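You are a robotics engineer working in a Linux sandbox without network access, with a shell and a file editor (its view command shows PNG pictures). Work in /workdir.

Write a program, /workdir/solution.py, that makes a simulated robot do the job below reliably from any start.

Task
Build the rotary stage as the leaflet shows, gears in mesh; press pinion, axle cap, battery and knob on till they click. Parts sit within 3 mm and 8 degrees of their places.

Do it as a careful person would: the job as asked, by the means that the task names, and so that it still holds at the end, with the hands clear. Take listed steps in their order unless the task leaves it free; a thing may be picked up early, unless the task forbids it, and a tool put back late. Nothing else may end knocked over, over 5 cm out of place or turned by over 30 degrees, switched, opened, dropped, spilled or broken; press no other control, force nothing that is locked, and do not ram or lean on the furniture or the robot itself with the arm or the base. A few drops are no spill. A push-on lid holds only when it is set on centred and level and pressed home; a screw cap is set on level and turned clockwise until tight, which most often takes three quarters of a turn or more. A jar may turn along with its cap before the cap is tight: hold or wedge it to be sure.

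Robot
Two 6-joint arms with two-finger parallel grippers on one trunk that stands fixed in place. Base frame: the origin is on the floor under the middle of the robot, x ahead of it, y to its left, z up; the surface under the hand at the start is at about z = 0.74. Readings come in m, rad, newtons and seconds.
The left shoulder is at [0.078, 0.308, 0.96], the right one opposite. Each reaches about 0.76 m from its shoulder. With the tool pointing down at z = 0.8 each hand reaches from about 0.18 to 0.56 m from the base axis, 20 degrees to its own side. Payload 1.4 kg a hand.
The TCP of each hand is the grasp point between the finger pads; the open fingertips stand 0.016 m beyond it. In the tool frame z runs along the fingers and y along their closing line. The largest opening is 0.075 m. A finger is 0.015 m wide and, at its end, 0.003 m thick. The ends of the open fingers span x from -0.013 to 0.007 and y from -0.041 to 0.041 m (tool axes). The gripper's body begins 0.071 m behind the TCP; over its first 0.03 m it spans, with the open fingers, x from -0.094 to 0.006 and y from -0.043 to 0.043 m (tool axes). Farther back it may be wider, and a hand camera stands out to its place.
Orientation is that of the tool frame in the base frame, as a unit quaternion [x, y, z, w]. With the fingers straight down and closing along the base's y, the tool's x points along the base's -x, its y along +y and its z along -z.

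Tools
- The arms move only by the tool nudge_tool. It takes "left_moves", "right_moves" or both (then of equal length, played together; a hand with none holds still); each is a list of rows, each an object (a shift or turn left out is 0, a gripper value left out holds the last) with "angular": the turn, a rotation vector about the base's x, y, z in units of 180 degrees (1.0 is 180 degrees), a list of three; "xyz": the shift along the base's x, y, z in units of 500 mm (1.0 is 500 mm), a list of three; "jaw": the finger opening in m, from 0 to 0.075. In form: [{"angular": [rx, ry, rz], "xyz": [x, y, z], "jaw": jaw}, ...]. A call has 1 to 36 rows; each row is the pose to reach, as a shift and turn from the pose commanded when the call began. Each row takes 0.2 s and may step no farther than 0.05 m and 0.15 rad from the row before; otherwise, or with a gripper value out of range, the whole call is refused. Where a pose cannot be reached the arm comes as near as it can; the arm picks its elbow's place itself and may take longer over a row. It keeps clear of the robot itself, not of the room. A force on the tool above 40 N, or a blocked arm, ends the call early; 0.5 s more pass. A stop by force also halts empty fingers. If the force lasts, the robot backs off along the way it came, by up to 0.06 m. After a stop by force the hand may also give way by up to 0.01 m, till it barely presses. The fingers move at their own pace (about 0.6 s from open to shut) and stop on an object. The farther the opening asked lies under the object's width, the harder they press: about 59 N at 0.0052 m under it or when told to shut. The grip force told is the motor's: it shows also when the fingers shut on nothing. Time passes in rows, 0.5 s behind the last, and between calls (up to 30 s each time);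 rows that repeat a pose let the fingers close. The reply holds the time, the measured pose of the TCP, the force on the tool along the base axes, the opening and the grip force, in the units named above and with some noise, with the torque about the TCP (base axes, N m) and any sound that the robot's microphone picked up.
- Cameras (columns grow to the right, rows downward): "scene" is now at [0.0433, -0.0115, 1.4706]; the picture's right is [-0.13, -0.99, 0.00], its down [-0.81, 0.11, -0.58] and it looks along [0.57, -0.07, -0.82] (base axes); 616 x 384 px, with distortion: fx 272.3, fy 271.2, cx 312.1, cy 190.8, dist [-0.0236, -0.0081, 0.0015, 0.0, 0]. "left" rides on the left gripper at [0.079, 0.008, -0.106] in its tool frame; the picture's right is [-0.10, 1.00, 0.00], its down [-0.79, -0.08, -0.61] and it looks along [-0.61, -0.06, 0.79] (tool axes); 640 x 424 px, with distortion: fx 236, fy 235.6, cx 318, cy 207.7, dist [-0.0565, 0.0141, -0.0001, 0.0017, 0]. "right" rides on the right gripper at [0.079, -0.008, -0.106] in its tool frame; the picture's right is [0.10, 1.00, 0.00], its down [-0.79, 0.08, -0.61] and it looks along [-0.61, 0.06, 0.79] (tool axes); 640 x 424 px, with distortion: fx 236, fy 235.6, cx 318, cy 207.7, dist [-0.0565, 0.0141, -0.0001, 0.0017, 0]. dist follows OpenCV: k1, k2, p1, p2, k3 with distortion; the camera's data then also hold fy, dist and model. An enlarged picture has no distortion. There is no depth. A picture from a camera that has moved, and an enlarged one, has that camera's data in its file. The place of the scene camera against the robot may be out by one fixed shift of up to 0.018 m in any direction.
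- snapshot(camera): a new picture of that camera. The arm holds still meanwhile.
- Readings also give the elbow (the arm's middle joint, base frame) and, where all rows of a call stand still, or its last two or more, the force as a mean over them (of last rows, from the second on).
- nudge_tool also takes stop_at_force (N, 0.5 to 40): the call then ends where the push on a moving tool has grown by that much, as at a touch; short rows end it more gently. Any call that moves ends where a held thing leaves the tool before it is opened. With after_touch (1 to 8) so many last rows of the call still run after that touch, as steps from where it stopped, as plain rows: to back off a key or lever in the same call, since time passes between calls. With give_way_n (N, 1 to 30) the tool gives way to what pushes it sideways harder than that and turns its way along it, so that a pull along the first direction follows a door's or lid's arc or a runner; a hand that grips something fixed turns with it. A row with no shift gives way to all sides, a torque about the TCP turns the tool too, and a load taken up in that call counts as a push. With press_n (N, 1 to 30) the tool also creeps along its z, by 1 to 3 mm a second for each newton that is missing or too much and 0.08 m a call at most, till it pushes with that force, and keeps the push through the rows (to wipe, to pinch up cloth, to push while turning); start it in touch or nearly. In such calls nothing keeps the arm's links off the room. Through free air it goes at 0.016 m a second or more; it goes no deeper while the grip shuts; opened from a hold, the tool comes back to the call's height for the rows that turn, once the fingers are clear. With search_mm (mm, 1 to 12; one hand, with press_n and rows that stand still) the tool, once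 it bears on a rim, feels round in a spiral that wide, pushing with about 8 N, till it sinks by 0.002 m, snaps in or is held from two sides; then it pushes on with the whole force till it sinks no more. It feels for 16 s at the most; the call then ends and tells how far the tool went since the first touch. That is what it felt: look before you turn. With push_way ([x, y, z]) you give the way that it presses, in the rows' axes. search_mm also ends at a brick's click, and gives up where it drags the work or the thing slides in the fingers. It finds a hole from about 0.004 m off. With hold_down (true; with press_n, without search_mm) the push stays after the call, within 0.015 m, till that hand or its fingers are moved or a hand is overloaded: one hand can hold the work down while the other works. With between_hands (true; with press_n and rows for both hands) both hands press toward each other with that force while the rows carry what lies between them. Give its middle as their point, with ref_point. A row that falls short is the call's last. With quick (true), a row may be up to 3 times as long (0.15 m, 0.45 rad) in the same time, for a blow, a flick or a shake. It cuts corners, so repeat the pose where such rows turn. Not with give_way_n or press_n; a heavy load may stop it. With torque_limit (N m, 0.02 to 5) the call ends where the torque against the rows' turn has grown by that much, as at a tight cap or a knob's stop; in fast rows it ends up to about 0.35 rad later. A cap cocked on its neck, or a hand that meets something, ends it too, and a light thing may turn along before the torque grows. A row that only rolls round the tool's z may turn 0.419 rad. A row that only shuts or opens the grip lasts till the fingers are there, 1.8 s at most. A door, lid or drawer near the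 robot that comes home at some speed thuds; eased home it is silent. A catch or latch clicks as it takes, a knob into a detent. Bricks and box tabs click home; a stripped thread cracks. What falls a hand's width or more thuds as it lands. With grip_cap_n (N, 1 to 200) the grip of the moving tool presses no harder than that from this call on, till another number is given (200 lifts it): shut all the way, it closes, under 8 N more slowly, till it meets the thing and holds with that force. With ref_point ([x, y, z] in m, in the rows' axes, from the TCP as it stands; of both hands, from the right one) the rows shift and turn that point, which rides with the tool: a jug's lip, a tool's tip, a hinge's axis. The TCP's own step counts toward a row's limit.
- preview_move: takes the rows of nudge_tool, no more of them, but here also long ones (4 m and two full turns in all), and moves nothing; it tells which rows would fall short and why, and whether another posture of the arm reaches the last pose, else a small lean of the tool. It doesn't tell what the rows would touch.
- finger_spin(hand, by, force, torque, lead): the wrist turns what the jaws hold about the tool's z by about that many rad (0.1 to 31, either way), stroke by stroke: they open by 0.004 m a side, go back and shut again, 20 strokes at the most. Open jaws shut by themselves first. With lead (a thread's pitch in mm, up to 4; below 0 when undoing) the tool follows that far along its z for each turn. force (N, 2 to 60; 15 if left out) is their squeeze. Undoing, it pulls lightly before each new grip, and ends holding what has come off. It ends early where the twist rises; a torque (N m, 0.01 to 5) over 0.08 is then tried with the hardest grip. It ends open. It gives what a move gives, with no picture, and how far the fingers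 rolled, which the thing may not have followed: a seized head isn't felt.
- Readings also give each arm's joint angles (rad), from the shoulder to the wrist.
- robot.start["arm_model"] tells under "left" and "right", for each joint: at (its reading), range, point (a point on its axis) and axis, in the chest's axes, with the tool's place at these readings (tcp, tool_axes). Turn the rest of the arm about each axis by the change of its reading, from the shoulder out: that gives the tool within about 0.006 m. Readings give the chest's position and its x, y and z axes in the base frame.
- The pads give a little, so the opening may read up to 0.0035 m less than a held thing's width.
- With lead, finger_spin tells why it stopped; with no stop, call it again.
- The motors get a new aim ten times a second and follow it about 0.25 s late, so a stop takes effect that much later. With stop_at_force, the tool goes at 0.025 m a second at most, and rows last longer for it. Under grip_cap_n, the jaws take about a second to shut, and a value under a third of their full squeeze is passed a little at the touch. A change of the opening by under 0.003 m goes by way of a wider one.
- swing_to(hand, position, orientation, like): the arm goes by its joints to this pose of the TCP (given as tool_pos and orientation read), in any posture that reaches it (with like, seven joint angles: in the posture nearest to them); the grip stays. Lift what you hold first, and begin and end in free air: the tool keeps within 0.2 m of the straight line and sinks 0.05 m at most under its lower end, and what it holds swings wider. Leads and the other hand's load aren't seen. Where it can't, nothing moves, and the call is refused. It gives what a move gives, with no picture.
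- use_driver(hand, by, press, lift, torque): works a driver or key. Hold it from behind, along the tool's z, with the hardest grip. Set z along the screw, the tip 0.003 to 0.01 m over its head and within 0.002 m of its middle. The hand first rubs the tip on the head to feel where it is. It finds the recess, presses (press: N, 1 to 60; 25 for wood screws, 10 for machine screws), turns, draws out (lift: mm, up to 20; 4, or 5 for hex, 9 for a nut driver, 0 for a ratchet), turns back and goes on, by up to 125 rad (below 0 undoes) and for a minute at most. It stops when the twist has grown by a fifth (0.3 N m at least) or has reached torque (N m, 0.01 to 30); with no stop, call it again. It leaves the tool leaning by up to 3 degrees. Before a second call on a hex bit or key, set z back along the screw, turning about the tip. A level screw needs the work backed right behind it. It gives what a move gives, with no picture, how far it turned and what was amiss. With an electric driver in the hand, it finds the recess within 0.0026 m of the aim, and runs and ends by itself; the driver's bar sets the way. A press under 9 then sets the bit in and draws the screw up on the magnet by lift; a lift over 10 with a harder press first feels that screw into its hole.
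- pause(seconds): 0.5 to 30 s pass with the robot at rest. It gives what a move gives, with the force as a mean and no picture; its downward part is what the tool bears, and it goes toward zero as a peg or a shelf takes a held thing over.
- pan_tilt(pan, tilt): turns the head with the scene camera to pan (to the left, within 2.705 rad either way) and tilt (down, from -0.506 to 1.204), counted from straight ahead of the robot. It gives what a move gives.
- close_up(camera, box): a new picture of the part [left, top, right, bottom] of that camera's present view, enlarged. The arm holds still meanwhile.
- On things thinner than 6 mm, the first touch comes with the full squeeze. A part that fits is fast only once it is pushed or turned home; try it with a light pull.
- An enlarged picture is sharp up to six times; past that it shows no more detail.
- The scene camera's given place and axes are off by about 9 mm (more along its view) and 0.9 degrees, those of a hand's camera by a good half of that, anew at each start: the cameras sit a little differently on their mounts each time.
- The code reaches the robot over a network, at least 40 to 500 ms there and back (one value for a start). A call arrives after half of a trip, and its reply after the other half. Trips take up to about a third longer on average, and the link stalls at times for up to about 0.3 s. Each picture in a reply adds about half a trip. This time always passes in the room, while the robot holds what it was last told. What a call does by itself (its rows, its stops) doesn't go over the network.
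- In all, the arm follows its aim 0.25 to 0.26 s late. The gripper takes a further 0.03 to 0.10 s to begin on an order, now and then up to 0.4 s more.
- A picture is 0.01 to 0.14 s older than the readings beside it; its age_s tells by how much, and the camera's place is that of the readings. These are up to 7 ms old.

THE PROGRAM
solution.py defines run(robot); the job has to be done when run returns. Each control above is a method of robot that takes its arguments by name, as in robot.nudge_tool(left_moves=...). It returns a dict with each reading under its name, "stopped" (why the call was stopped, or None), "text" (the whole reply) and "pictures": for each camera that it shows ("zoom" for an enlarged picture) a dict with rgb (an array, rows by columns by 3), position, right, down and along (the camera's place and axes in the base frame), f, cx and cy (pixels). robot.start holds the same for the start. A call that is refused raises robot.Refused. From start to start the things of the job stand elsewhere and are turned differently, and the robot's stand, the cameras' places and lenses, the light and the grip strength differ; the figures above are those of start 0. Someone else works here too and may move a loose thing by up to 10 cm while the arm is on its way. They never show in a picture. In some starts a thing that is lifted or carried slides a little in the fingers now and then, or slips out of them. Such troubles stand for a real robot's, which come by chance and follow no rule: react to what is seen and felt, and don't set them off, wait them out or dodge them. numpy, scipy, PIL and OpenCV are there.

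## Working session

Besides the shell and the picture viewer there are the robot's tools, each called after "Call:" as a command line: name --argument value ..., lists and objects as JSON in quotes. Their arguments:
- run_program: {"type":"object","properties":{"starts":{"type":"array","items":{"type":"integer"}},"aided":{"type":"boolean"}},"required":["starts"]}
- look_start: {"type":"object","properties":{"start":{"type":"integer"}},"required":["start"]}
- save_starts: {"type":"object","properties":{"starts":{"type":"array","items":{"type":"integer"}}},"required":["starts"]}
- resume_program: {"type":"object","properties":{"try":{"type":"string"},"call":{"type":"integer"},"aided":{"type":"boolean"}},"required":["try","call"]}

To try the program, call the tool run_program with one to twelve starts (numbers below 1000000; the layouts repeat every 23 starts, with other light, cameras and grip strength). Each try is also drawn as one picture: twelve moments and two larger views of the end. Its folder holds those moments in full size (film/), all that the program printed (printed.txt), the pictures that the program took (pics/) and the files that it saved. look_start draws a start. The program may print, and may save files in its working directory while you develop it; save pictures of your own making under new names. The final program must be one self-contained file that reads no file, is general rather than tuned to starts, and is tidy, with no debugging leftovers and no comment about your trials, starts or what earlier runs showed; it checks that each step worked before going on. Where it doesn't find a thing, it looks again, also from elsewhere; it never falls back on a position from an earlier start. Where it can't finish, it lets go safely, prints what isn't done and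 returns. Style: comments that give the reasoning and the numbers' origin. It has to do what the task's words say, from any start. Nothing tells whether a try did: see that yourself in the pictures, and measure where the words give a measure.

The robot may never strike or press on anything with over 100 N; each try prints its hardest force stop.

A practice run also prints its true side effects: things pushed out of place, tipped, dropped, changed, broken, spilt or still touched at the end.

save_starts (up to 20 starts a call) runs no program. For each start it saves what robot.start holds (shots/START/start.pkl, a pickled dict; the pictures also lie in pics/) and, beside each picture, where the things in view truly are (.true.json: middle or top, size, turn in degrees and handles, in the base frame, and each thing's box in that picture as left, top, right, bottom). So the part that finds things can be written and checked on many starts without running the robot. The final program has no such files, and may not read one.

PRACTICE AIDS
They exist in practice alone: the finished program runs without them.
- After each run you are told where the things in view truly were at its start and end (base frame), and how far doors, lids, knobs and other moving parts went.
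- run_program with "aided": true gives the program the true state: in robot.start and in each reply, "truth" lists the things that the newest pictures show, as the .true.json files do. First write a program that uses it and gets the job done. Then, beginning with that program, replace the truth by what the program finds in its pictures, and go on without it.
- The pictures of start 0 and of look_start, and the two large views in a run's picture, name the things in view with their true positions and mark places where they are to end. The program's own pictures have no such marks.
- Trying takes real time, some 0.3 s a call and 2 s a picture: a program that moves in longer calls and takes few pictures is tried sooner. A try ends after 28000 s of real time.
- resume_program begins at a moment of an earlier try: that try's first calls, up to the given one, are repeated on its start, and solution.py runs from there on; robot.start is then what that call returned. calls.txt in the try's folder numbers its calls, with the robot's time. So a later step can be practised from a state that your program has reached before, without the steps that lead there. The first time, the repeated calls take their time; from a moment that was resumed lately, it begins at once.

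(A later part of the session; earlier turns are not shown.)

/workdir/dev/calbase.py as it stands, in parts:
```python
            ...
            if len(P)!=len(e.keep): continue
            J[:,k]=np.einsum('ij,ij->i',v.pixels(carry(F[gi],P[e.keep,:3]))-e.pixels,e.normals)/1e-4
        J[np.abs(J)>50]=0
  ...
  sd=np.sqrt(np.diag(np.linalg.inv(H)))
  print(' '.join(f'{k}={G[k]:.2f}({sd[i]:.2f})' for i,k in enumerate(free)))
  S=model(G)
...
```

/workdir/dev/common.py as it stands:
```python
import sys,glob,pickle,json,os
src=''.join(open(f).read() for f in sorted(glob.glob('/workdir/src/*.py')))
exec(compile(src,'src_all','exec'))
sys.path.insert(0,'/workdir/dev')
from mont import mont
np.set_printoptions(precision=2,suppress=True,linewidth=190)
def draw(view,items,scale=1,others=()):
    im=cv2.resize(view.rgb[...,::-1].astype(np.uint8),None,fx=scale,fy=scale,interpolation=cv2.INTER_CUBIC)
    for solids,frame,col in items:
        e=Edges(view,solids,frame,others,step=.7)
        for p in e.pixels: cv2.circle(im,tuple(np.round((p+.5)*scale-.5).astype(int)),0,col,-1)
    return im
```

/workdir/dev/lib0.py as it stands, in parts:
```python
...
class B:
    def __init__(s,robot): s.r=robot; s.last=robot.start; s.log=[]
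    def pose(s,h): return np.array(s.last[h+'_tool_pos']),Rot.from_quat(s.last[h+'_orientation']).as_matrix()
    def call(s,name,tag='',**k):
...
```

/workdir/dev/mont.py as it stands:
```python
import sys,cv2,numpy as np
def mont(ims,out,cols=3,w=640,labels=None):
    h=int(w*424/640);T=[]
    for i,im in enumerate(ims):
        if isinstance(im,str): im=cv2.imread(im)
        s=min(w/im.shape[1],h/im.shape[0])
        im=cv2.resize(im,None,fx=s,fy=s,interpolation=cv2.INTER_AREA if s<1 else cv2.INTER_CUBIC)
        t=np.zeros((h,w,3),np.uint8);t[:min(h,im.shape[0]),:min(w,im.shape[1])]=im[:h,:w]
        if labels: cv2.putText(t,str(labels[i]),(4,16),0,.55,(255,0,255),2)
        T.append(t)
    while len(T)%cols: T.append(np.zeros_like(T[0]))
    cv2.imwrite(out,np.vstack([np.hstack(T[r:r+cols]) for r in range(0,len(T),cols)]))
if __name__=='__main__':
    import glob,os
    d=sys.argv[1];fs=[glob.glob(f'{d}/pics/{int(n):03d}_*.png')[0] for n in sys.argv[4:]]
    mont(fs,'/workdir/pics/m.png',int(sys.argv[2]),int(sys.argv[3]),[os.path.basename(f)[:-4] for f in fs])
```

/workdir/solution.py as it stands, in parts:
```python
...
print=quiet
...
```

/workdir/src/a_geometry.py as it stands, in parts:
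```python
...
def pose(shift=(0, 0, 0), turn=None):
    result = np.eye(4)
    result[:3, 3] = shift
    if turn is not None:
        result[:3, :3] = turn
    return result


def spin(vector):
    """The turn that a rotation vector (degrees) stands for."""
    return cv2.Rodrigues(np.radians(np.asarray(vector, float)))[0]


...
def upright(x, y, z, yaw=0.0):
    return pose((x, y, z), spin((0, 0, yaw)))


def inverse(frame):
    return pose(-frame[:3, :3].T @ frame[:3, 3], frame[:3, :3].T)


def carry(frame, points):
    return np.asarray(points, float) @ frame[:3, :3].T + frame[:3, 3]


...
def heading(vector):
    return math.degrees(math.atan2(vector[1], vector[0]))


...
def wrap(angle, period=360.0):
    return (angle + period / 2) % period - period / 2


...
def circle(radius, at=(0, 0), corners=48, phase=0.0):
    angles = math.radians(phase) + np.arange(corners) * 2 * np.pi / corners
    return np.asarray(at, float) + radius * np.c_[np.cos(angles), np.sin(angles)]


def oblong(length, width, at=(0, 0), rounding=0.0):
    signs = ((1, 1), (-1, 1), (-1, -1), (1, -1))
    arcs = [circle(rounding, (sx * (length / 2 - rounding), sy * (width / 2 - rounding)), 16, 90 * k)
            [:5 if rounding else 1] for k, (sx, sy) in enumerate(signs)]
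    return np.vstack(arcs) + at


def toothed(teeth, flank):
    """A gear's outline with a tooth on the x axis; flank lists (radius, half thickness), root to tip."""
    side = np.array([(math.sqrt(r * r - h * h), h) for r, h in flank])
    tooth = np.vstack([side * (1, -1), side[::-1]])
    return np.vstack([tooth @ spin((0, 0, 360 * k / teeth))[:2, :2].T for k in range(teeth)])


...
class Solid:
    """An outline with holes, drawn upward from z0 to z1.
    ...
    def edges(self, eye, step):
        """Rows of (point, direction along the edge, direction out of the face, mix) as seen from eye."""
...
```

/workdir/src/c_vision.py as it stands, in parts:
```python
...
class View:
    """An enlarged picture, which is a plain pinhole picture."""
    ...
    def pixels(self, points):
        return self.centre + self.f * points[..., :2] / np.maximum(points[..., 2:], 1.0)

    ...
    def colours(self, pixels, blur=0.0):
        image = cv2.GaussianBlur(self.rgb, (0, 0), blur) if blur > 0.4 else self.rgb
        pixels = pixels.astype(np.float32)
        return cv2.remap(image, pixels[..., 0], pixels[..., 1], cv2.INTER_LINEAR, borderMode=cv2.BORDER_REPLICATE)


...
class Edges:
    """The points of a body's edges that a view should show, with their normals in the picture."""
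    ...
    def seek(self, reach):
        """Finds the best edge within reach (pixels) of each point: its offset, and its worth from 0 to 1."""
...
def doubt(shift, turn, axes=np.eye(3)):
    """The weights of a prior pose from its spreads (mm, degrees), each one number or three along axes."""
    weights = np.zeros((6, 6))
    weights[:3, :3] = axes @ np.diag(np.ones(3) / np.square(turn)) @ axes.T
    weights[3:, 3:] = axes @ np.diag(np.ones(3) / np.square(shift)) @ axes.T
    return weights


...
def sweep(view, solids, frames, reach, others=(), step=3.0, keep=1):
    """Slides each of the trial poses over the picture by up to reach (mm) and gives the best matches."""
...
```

View /workdir/pics/m.png

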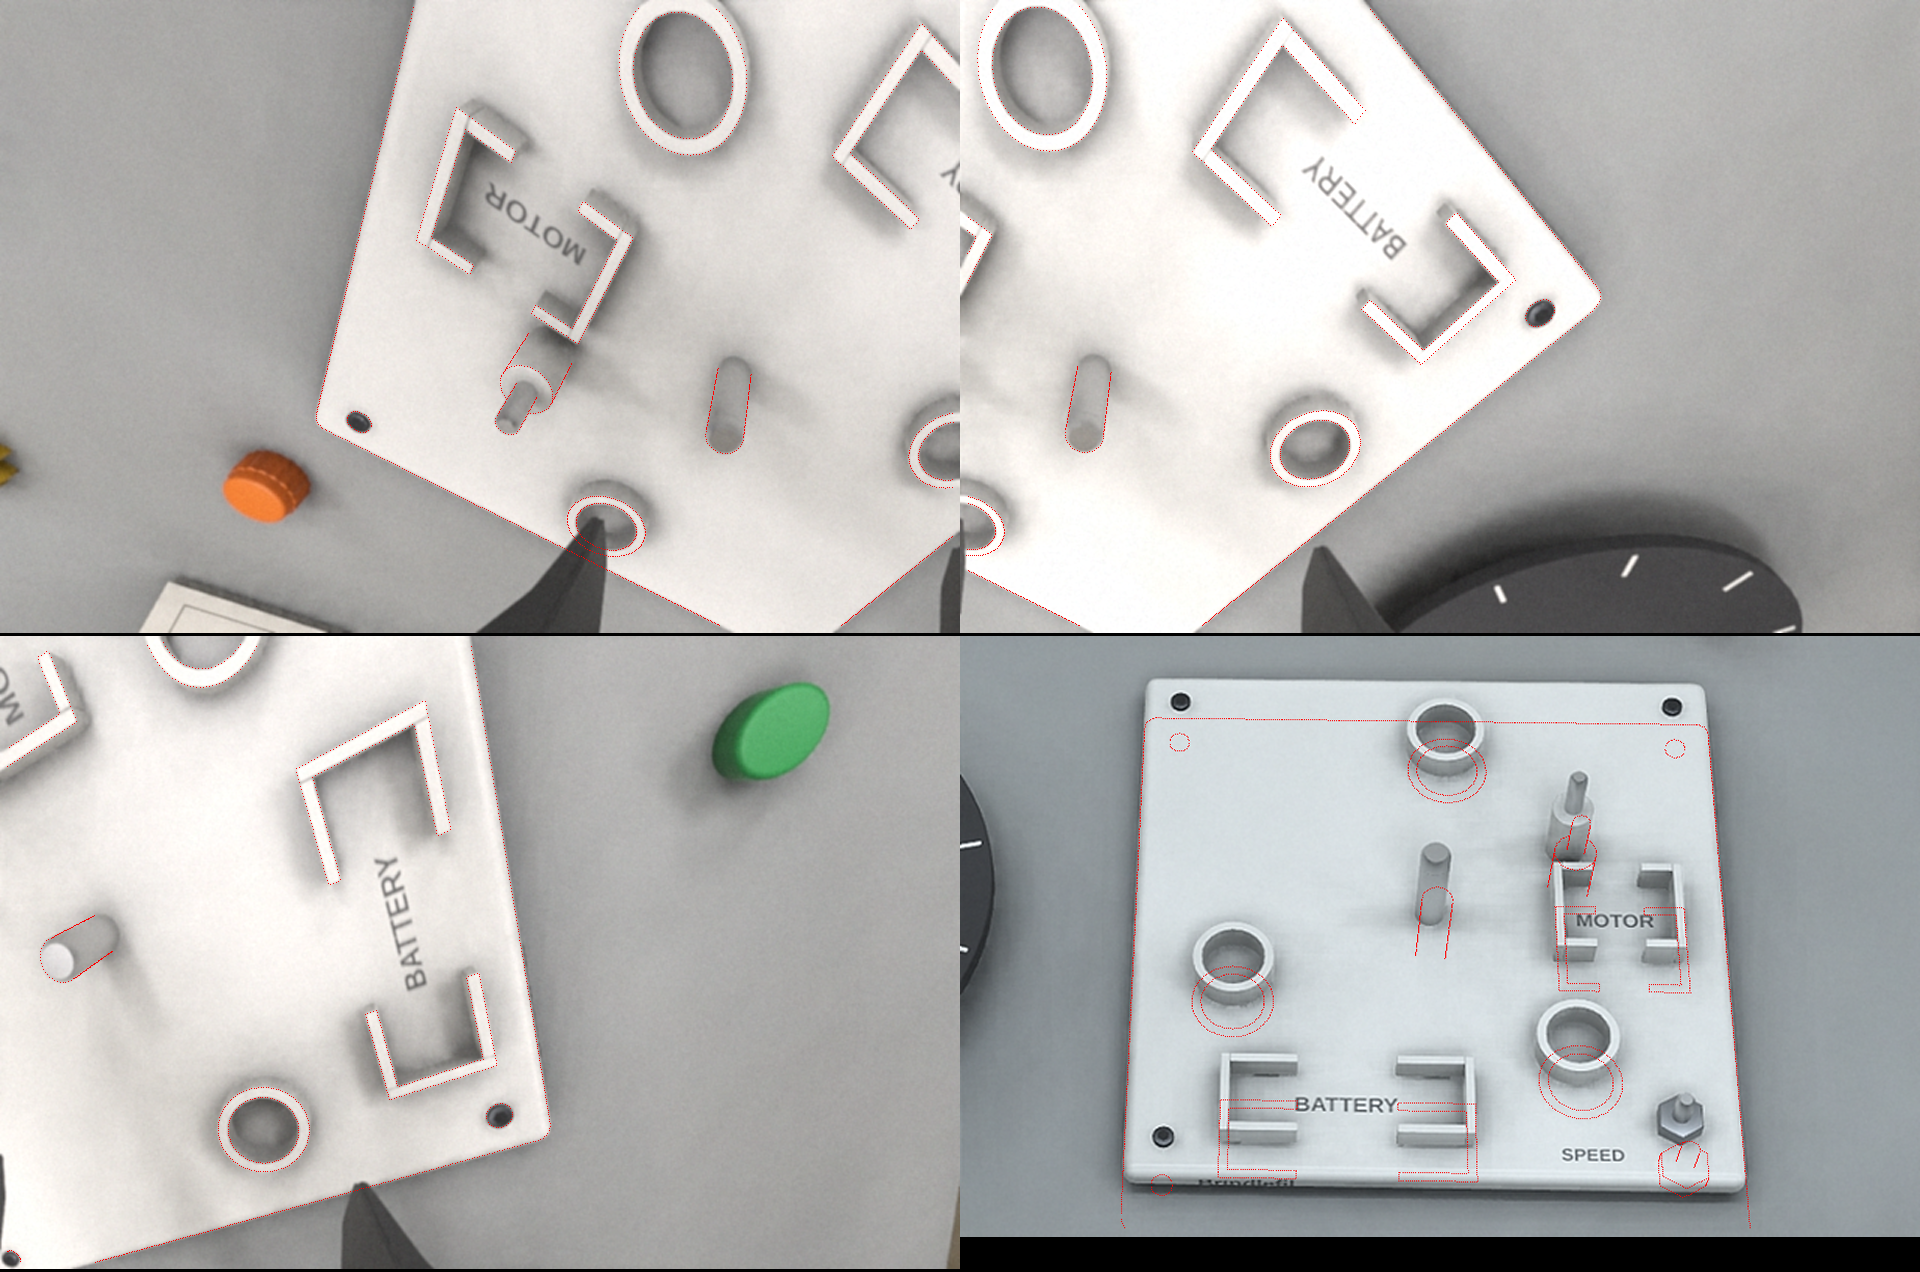

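```bash
cd /workdir/dev; cat > bundle.py <<'EOF'
from common import *
def bundle(model,G,free,groups,F,reaches=(1.2,1.2,1.2,.6,.6,.6),nodark=True,minf=300,step=1.13,priors=None,others=None):
  G=dict(G);F=list(F)
  for reach in reaches:
    S=model(G);rows=[]
    Sd=[model({**G,k:G[k]+1e-4}) for k in free];n=len(free)+6*len(groups)
    for gi,g in enumerate(groups):
      for v in g:
        if v.f<minf: continue
        e=Edges(v,S,F[gi],others[gi] if others else (),step)
        if len(e.points)<3: continue
        px=max(2,reach*v.f/np.median(e.depths));off,w=e.seek(px)
        w=w*np.clip(1-(off/px)**2,0,1)**2
        if nodark: w=w*(v.colours(e.pixels[:,None]+e.normals[:,None]*np.array([-6,6])[:,None]).mean(2).min(1)>75)
        J=np.zeros((len(off),n));eye=inverse(F[gi])[:3,3]
        for k,Sk in enumerate(Sd):
            P=np.vstack([s.edges(eye,step) for s in Sk])
            if len(P)!=len(e.keep): continue
            J[:,k]=np.einsum('ij,ij->i',v.pixels(carry(F[gi],P[e.keep,:3]))-e.pixels,e.normals)/1e-4
        J[np.abs(J)>80]=0
        for k in range(6):
            d=np.zeros(6);d[k]=1e-3
            J[:,len(free)+6*gi+k]=np.einsum('ij,ij->i',v.pixels(carry(F[gi]@pose(d[3:],spin(d[:3])),e.points))-e.pixels,e.normals)/1e-3
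        rows.append(np.c_[J,off]*np.sqrt(w)[:,None])
    A=np.vstack(rows);H=A[:,:-1].T@A[:,:-1]+np.eye(n)*1.
    if priors is not None: H[len(free):,len(free):]+=np.diag(np.tile(priors,len(groups)))
    x=np.linalg.solve(H,A[:,:-1].T@A[:,-1])
    for k,nm in enumerate(free): G[nm]+=x[k]
    for gi in range(len(groups)): d=x[len(free)+6*gi:][:6];F[gi]=F[gi]@pose(d[3:],spin(d[:3]))
  sd=np.sqrt(np.diag(np.linalg.inv(H)))*.5
  print('rms %.2f'%A[:,-1].std(),' '.join(f'{k}={G[k]:.2f}({sd[i]:.2f})' for i,k in enumerate(free)))
  return G,F
def loadview(f):
  j=json.load(open(f+'.json'));j['rgb']=cv2.imread(f+'.png')[...,::-1];return View(j)
EOF
cat > calbase2.py <<'EOF'
from bundle import *
import calbase as cb
G=dict(cb.G);G.update(fil=3.5,k1x=6.18,k1y=69.77,k2x=-65.82,k2y=-24.02,k3x=46.86,k3y=-52.10,kr=13.42,ki=10.41,kz=19.99,spz=45.79,axx=46.99,axy=27.13,axz=52.5,shr=6.86,shz=33.78,knx=79.08,kny=-79.57,knz=27.50,hxr=8.38,hxz=16.27,mx=62.59,my=-2.28,ml=42.85,mw=32.80,mt=2.86,mg=16.35,mz=20.97,bx=-28.04,by=-74.15,bl=81.90,bw=27.89,bt=2.90,bg=32.31,bz=18.96,sc=87.13,z0=0,pf=1.)
def model(g):
    S=cb.model(g);S[0].z0=g['z0'];return S
W=upright(468,-55,740,-90)
L=pickle.load(open('../runs/005_start4/log.pkl','rb'))
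b=[View(r['pictures']['zoom']) for n,t,k,r in L if t=='base']
groups=[b[i:i+3] for i in range(0,len(b),3)]
groups+=[[View(L[i][3]['pictures']['zoom'])] for i in (35,)]
L=pickle.load(open('../runs/004_start4/log.pkl','rb'))
groups+=[[View(r['pictures']['zoom'])] for n,t,k,r in L if n=='close_up' and k['camera']=='right']
groups.append([loadview('../runs/003_start4/pics/008_zoom')])
S=model(G);F=[]
for g in groups:
    pr=inverse(g[0].camera)@W
    s,fr=sweep(g[0],S,[pr],40 if g is groups[-1] else 15)[0]
    f=Fit(g,S,pr,doubt(10,3),np.zeros(3),(6,3,2,1,.7),begin=fr);F.append(f.frame)
print(f.share,(W@inverse(f.frame))[:3,3]-g[0].camera[:3,3])
G,F=bundle(model,G,[k for k in G if k not in('half','T','pf','kz')],groups,F)
S=model(G)
a=draw(groups[-1][0],[(S,F[-1],(0,0,255))],3)
c=draw(groups[5][0],[(S,F[5],(0,0,255))],3)
cv2.imwrite('../pics/m.png',np.hstack([a[50:1130,750:1550],c[150:1230,0:800][:1080]]))
EOF
python3 calbase2.py
```

```text
0.9666435024322446 [-13.78  -7.21  -8.62]
rms 0.21 fil=3.45(0.04) round=4.10(0.07) k1x=6.17(0.01) k1y=69.82(0.02) k2x=-65.86(0.02) k2y=-23.99(0.02) k3x=46.89(0.02) k3y=-52.08(0.01) kr=13.42(0.01) ki=10.42(0.01) spx=-0.01(0.02) spy=0.07(0.02) spr=4.97(0.01) spz=45.78(0.04) axx=47.01(0.02) axy=27.19(0.02) axr=2.96(0.01) axz=51.17(0.05) shr=6.87(0.01) shz=33.79(0.03) knx=79.13(0.03) kny=-79.05(0.02) knr=2.97(0.02) knz=26.19(0.09) hxr=7.99(0.01) hxz=15.94(0.04) hxp=30.38(0.27) mx=62.62(0.01) my=-2.24(0.02) ml=42.86(0.02) mw=32.82(0.02) mt=2.86(0.01) mg=16.36(0.04) mz=20.96(0.02) bx=-28.05(0.02) by=-74.14(0.01) bl=81.93(0.03) bw=27.90(0.02) bt=2.90(0.01) bg=32.36(0.06) bz=18.96(0.03) sc=87.13(0.03) scr=3.29(0.03) scz=11.56(0.07) z0=0.35(0.06)
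```

View /workdir/pics/m.png

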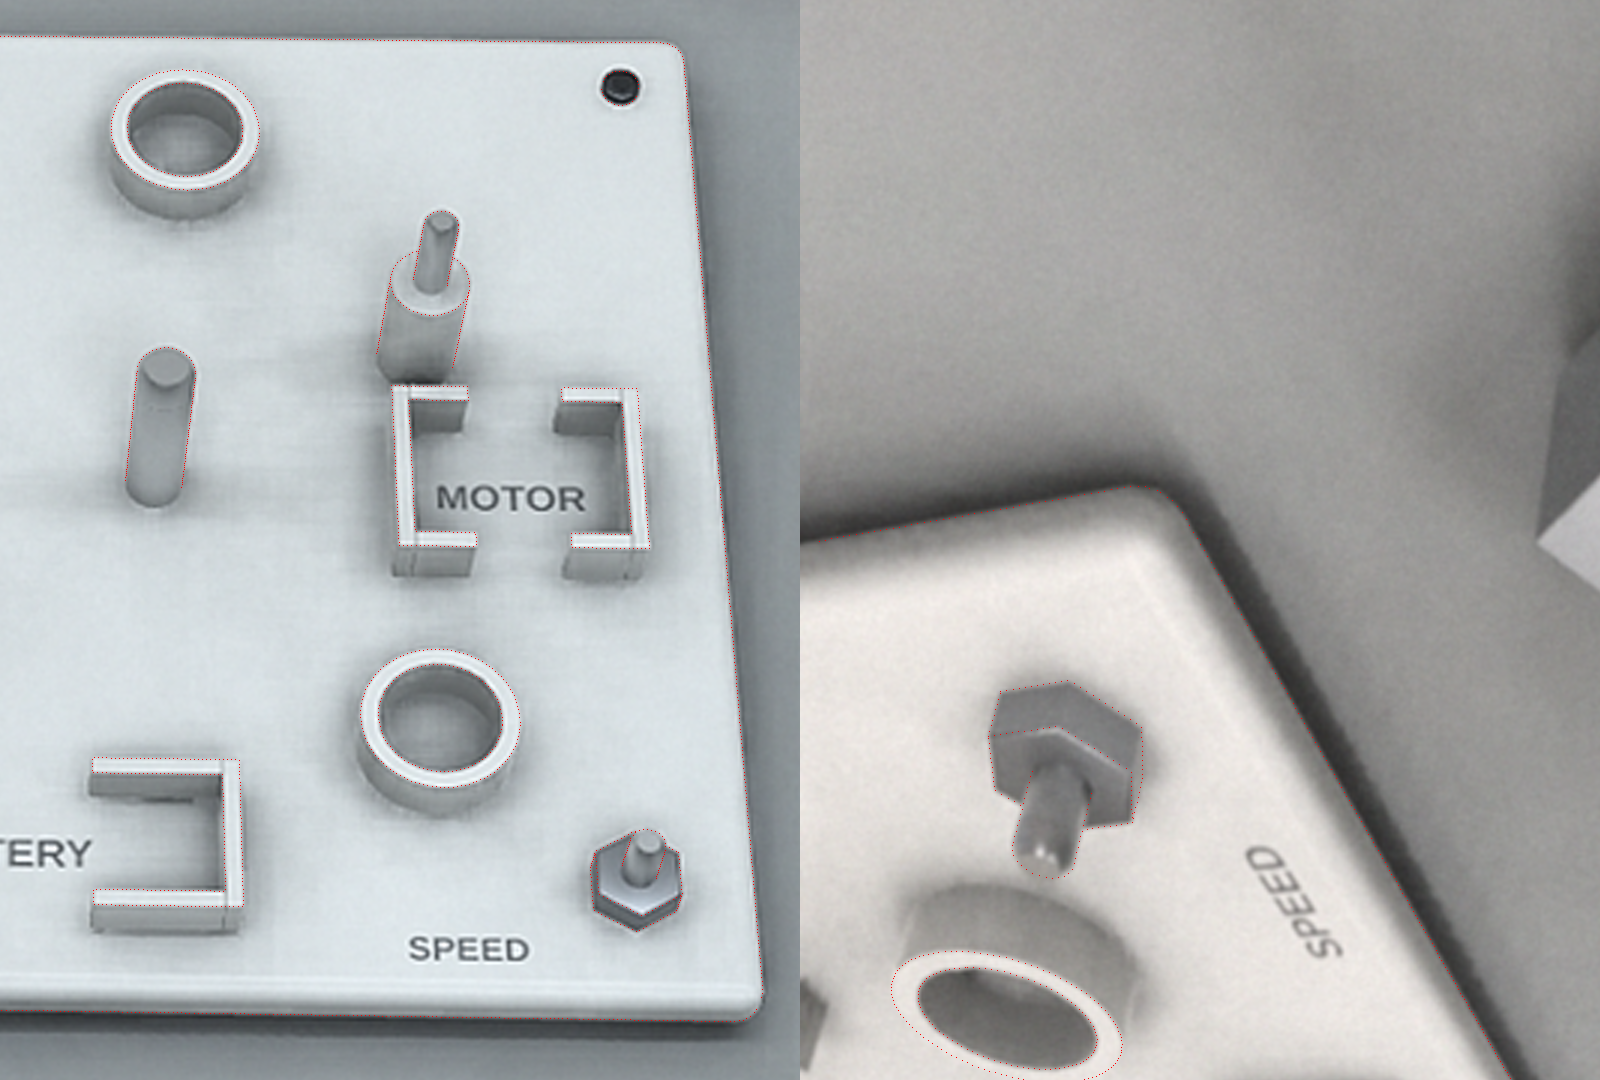

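```bash
cd /workdir/dev; cat > calparts.py <<'EOF'
from bundle import *
def col(c,**k): return dict(dict(rim=c,foot=c,side=c,crease=BRIGHT),**k)
def gear(n,g,c,holes=(),**k): return Solid(toothed(n,[(g['r0'],g['h0']),(g['r0']+.5*(g['r2']-g['r0']),g['h1']),(g['r0']+.78*(g['r2']-g['r0']),g['h15']),(g['r2'],g['h2'])]),0,g['t'],holes,**col(c,**k))
M={
'axle cap':(lambda g:[Solid(circle(8),0,g['h'],fillet=g['f'],foot_fillet=g['ff'],**col('green',crease=None))],dict(h=12,f=1.5,ff=.5),0),
'brass bush':(lambda g:[Solid(circle(9),0,g['h'],[circle(g['b'])],fillet=.3,foot_fillet=.3,**col('yellow'))],dict(h=24,b=5.5),0),
'roller post':(lambda g:[Solid(circle(10),0,g['h'],foot_fillet=.5,**col(DARK,crease=None)),Solid(circle(g['b']),g['h'],g['bz'],rim=BRIGHT,crease=BRIGHT)],dict(h=42,b=5.3,bz=45),0),
'speed knob':(lambda g:[Solid(circle(10.25),0,g['h1'],**col('orange',crease=None)),Solid(circle(g['r']),g['h1'],g['h'],fillet=g['f'],**col('orange',crease=None,foot=None))],dict(h1=11,r=9.7,h=17,f=1.5),0),
'gear motor':(lambda g:[Solid(oblong(36,g['w']),0,g['h'],rim=EITHER,crease=EITHER,foot=EITHER,side=EITHER),Solid(circle(g['c'],(g['x'],0)),g['h'],g['ch'],**col('yellow',crease=None)),Solid(circle(g['s'],(g['x'],0)),g['ch'],g['sh'],rim=EITHER,crease=None,side=EITHER)],dict(w=26,h=21,c=5.5,ch=22.5,s=2.5,sh=33,x=0),0),
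'stage battery':(lambda g:[Solid(oblong(75,g['w']),0,g['h'],**col(DARK,crease=EITHER))],dict(w=21,h=24),0),
'red pinion':(lambda g:[gear(10,{**g,'r2':17.4},'red'),Solid(circle(g['hub']),g['t'],g['h'],fillet=.5,**col('red',rim=EITHER,foot=None,side=None))],dict(r0=11.3,h0=1.9,h1=2,h15=1.3,h2=.5,t=10,hub=7,h=18),10),
'yellow idler gear':(lambda g:[gear(12,{**g,'r2':20.4},'yellow',[circle(g['b'])])],dict(r0=14.3,h0=1.9,h1=2,h15=1.3,h2=.5,t=10,b=3.5),12),
'blue drive gear':(lambda g:[gear(24,{**g,'r2':38.4},'blue'),Solid(circle(g['hub']),g['t'],g['h'],[circle(g['b'])],rim=EITHER,crease=BRIGHT)],dict(r0=32.3,h0=1.9,h1=2,h15=1.3,h2=.5,t=10,hub=15,h=24,b=7.5),24),
'stage platter':(lambda g:[Solid(circle(85,corners=96),0,g['t'],[oblong(g['l'],g['w'],(s*g['x'],0),g['rr']) for s in (1,-1)],rim=DARK,foot=DARK,crease=None,bore=EITHER)],dict(t=8,l=26,w=28,x=30,rr=4),0),
}
T={}
for t in json.load(open('../shots/4/pics/000_scene.true.json'))['things']: T.setdefault(t['name'],t)
L=pickle.load(open('../runs/005_start4/log.pkl','rb'))
ims=[]
extra={'yellow idler gear':[13,53],'speed knob':[14,19],'blue drive gear':[13],'stage platter':[]}
for n,(model,G,teeth) in M.items():
    t=T[n];W=upright(t['centre'][0]*1e3,t['centre'][1]*1e3,760 if 'platter' in n else 740,t['yaw'])
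    groups=[[View(r['pictures']['zoom'])] for nm,tag,k,r in L if tag==n]
    if n=='yellow idler gear': groups=[[loadview('../runs/003_start4/pics/011_zoom')],[loadview('../runs/004_start4/pics/042_zoom')],[loadview('../runs/004_start4/pics/014_zoom')],[View(L[13][3]['pictures']['zoom'])]]
    if n=='stage platter': groups+=[[loadview('../runs/003_start4/pics/009_zoom')]]
    S=model(G);F=[];sh=[]
    for g in groups:
        pr=inverse(g[0].camera)@W;far=pr[2,3]>500
        ys=np.arange(-.5,.5,.1)*360/teeth if teeth else [0]
        s,fr=sweep(g[0],S,[pr@upright(0,0,0,y) for y in ys],45 if far else 15,step=1.5)[0]
        f=Fit(g,S,fr,doubt(10,2),fr[:3,3],(5,3,2,1,.7),step=.7);F.append(f.frame);sh.append(round(f.share,2))
        if teeth: sh.append(round(wrap(heading((g[0].camera@f.frame)[:3,0])-t['yaw'],360/teeth),1))
    print(n,sh,end=' ')
    G,F=bundle(model,G,list(G),groups,F,nodark=False,step=.53,priors=[30,30,1,0,0,0])
    for g,f in list(zip(groups,F))[:2]:
        c=g[0].pixels(carry(f,[0,0,8]))*2;h=int(2.6*max(s.radius+3 for s in S)*g[0].f/f[2,3]+ (90 if 'post' in n else 20))
        im=draw(g[0],[(model(G),f,(255,0,255))],2);x,y=c.astype(int)
        ims.append(im[max(0,y-h):y+h,max(0,x-h*3//2):x+h*3//2])
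mont(ims,'../pics/m.png',4,480)
EOF
python3 calparts.py
```

```text
axle cap [np.float64(0.99), np.float64(1.0)] rms 0.26 h=11.64(0.27) f=1.26(0.30) ff=-0.17(0.31)
brass bush [np.float64(0.93), np.float64(0.96)] rms 0.32 h=24.78(0.06) b=5.48(0.01)
roller post [np.float64(0.83), np.float64(0.93)] rms 0.36 h=41.59(0.08) b=5.09(0.01) bz=44.33(0.09)
speed knob [np.float64(0.92), np.float64(0.91)] rms 0.45 h1=9.97(0.13) r=10.10(0.03) h=18.78(0.25) f=7.35(0.35)
gear motor [np.float64(0.93), np.float64(0.9)] rms 0.36 w=25.97(0.02) h=21.80(0.05) c=5.80(0.01) ch=24.51(0.08) s=2.54(0.02) sh=32.22(0.09) x=0.06(0.02)
stage battery [np.float64(0.95), np.float64(0.84)] rms 0.30 w=20.75(0.02) h=23.58(0.09)
red pinion [np.float64(0.94), 7.1, np.float64(0.95), 7.4] rms 0.37 r0=11.58(0.01) h0=2.05(0.02) h1=1.90(0.01) h15=1.30(0.01) h2=0.53(0.02) t=9.54(0.03) hub=7.27(0.01) h=17.44(0.04)Traceback (most recent call last):
  File "/workdir/dev/calparts.py", line 30, in <module>
    s,fr=sweep(g[0],S,[pr@upright(0,0,0,y) for y in ys],45 if far else 15,step=1.5)[0]
         ~~~~~~~~~~~~~~~~~~~~~~~~~~~~~~~~~~~~~~~~~~~~~~~~~~~~~~~~~~~~~~~~~~~~~~~~~~^^^
IndexError: list index out of range
```

View /workdir/pics/m.png

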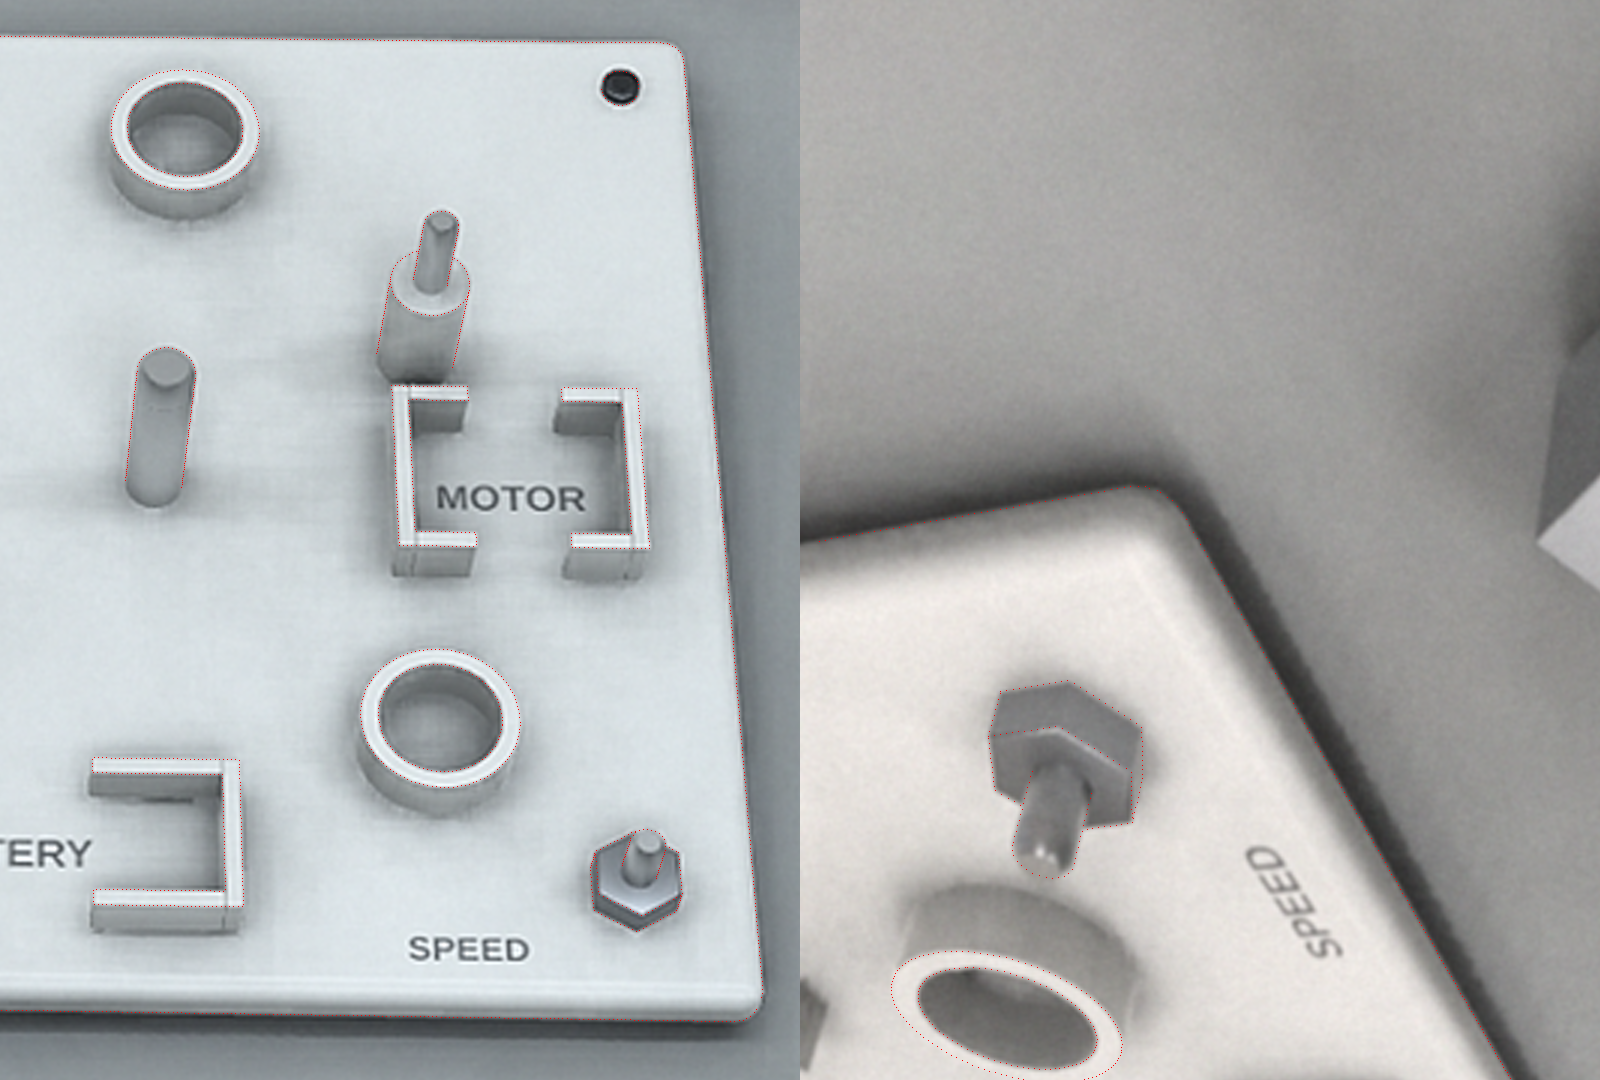

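```bash
cd /workdir/dev; sed -i "s|    S=model(G);F=\[\];sh=\[\]|    S=model(G);F=[];sh=[]\n    groups=[g for g in groups if g[0].holds(g[0].pixels((inverse(g[0].camera)@W)[:3,3]),25)]|; s|sh.append(round(f.share,2))|sh.append(round(float(f.share),2))|" calparts.py; python3 calparts.py | tail -3
```

```text
yellow idler gear [1.0, -14.7, 0.92, 14.7, 0.99, -14.7] rms 0.24 r0=14.66(0.03) h0=2.09(0.03) h1=1.85(0.02) h15=1.38(0.03) h2=0.65(0.03) t=9.28(0.03) b=3.41(0.04)
blue drive gear [0.82, 0.0, 0.81, 0.2] rms 0.33 r0=32.47(0.01) h0=2.02(0.01) h1=1.87(0.01) h15=1.30(0.01) h2=0.52(0.01) t=9.53(0.02) hub=15.93(0.01) h=23.32(0.02) b=8.49(0.01)
stage platter [0.8, 0.82, 0.95] rms 0.26 t=7.08(0.09) l=25.84(0.03) w=28.13(0.05) x=30.05(0.01) rr=4.13(0.09)
```

View /workdir/pics/m.png

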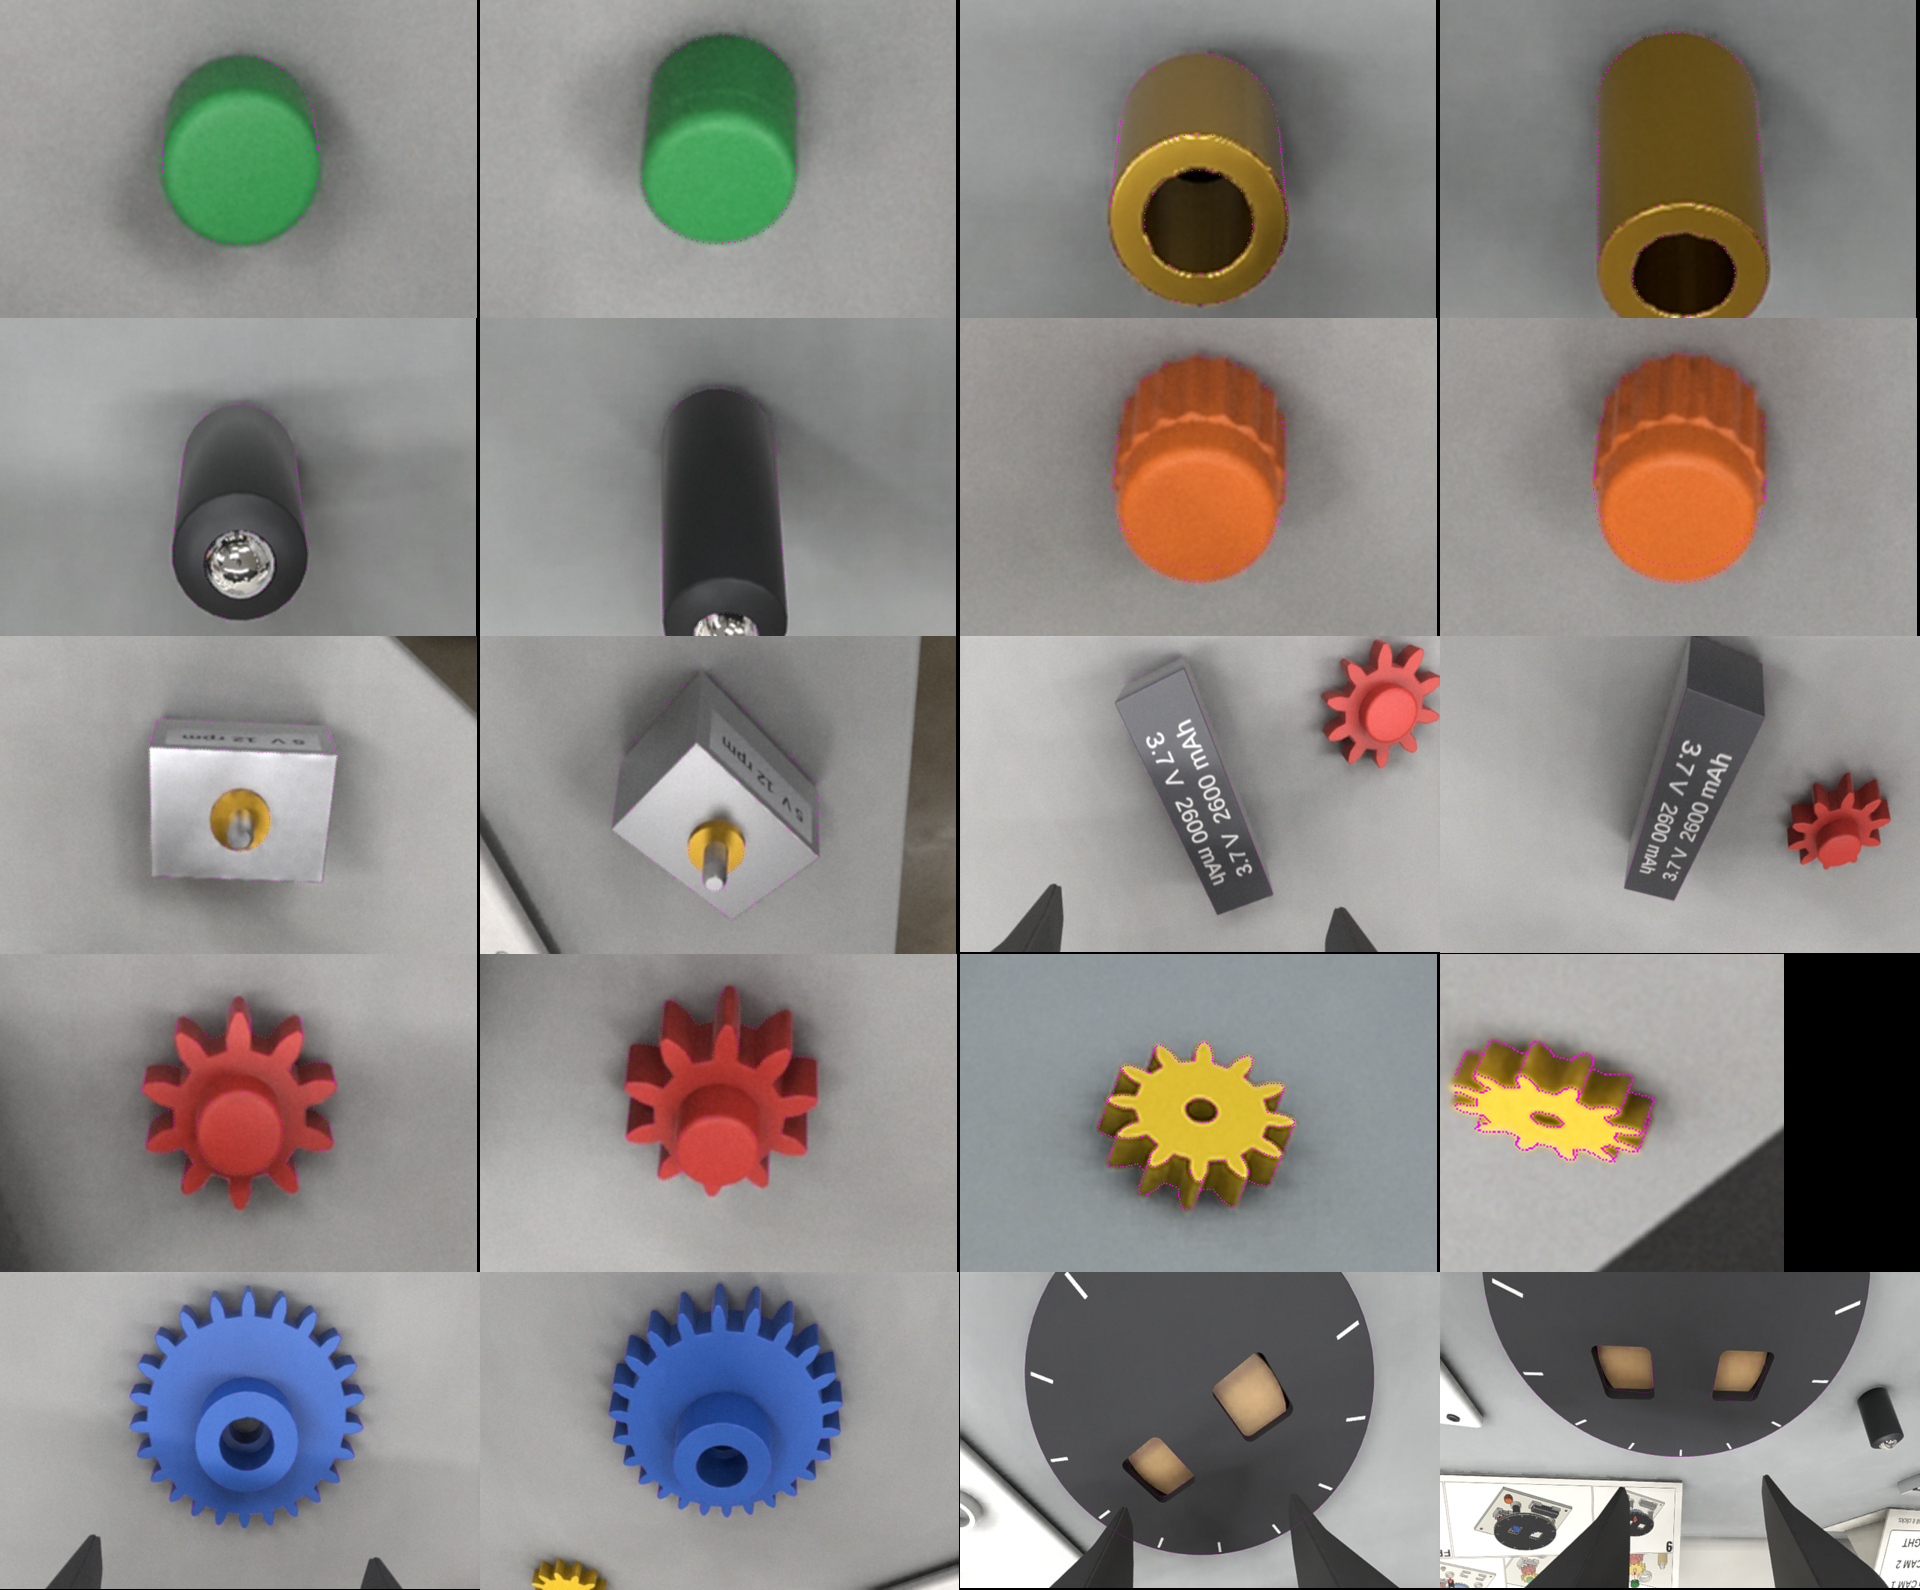

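```bash
cd /workdir/dev; cat > calfing.py <<'EOF'
from bundle import *
L=pickle.load(open('../runs/005_start4/log.pkl','rb'))
def toolpose(r,h): return pose(1e3*np.array(r[h+'_tool_pos']),Rotation.from_quat(r[h+'_orientation']).as_matrix())
v0=loadview('../runs/003_start4/pics/008_zoom')
def rect(v,Tct,axis,val,lo,hi,s=6):
    # rectified picture of the plane axis=val of the tool frame; columns: other axis, rows: z
    a=np.arange(lo[0],hi[0],1/s);z=np.arange(lo[1],hi[1],1/s);A,Z=np.meshgrid(a,z)
    P=np.zeros(A.shape+(3,));P[...,axis]=val;P[...,1-axis]=A;P[...,2]=Z
    im=v.colours(v.pixels(carry(Tct,P)))[...,::-1];im=(255*(im/255)**.55).astype(np.uint8).copy()
    for g in range(-200,200,10):
        x=int((g-lo[0])*s);y=int((g-lo[1])*s);c=(0,0,255) if g==0 else (0,200,0)
        im[::3,x:x+1]=c if 0<=x<im.shape[1] else im[::3,x:x+1];im[y:y+1,::3]=c if 0<=y<im.shape[0] else im[y:y+1,::3]
        if 0<=x<im.shape[1]: cv2.putText(im,str(g),(x,12),0,.4,(255,0,0))
        if 0<=y<im.shape[0]: cv2.putText(im,str(g),(0,y),0,.4,(255,0,0))
    return im
ims=[]
for i,y in ((8,12),(13,2),(14,2)):
    v=View(L[i][3]['pictures']['zoom']);T=toolpose(L[i-1 if i!=14 else 12][3],'right')
    cam=pose(v.camera[:3,3]+[-13.8,-7.2,-8.6],spin([1.14,1.21,-.07])@v.camera[:3,:3])
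    Tct=inverse(cam)@T;y*=np.sign(inverse(Tct)[1,3]);print(inverse(Tct)[:3,3])
    if i!=14: ims.append(rect(v,Tct,1,y,(-105,-130),(105,30),4.5))
top=np.hstack(ims);ims=[]
for i in (5,10):
    v=View(L[i][3]['pictures']['zoom']);T=toolpose(L[i-3][3],'right');Tct=inverse(v.camera)@T;print(inverse(Tct)[:3,3],L[i-3][3]['right_grip_width'])
    ims.append(rect(v,Tct,0,4,(-75,-60),(30,25),9))
cv2.imwrite('../pics/m.png',np.vstack([top,np.hstack(ims)]))
EOF
python3 calfing.py
```

```text
[-366.77  371.96 -182.9 ]
[-325.15  380.1  -318.18]
[-325.15  380.1  -318.18]
[  79.78   -8.99 -105.65] 0.075
[  79.23   -9.29 -106.01] 0.0203
```

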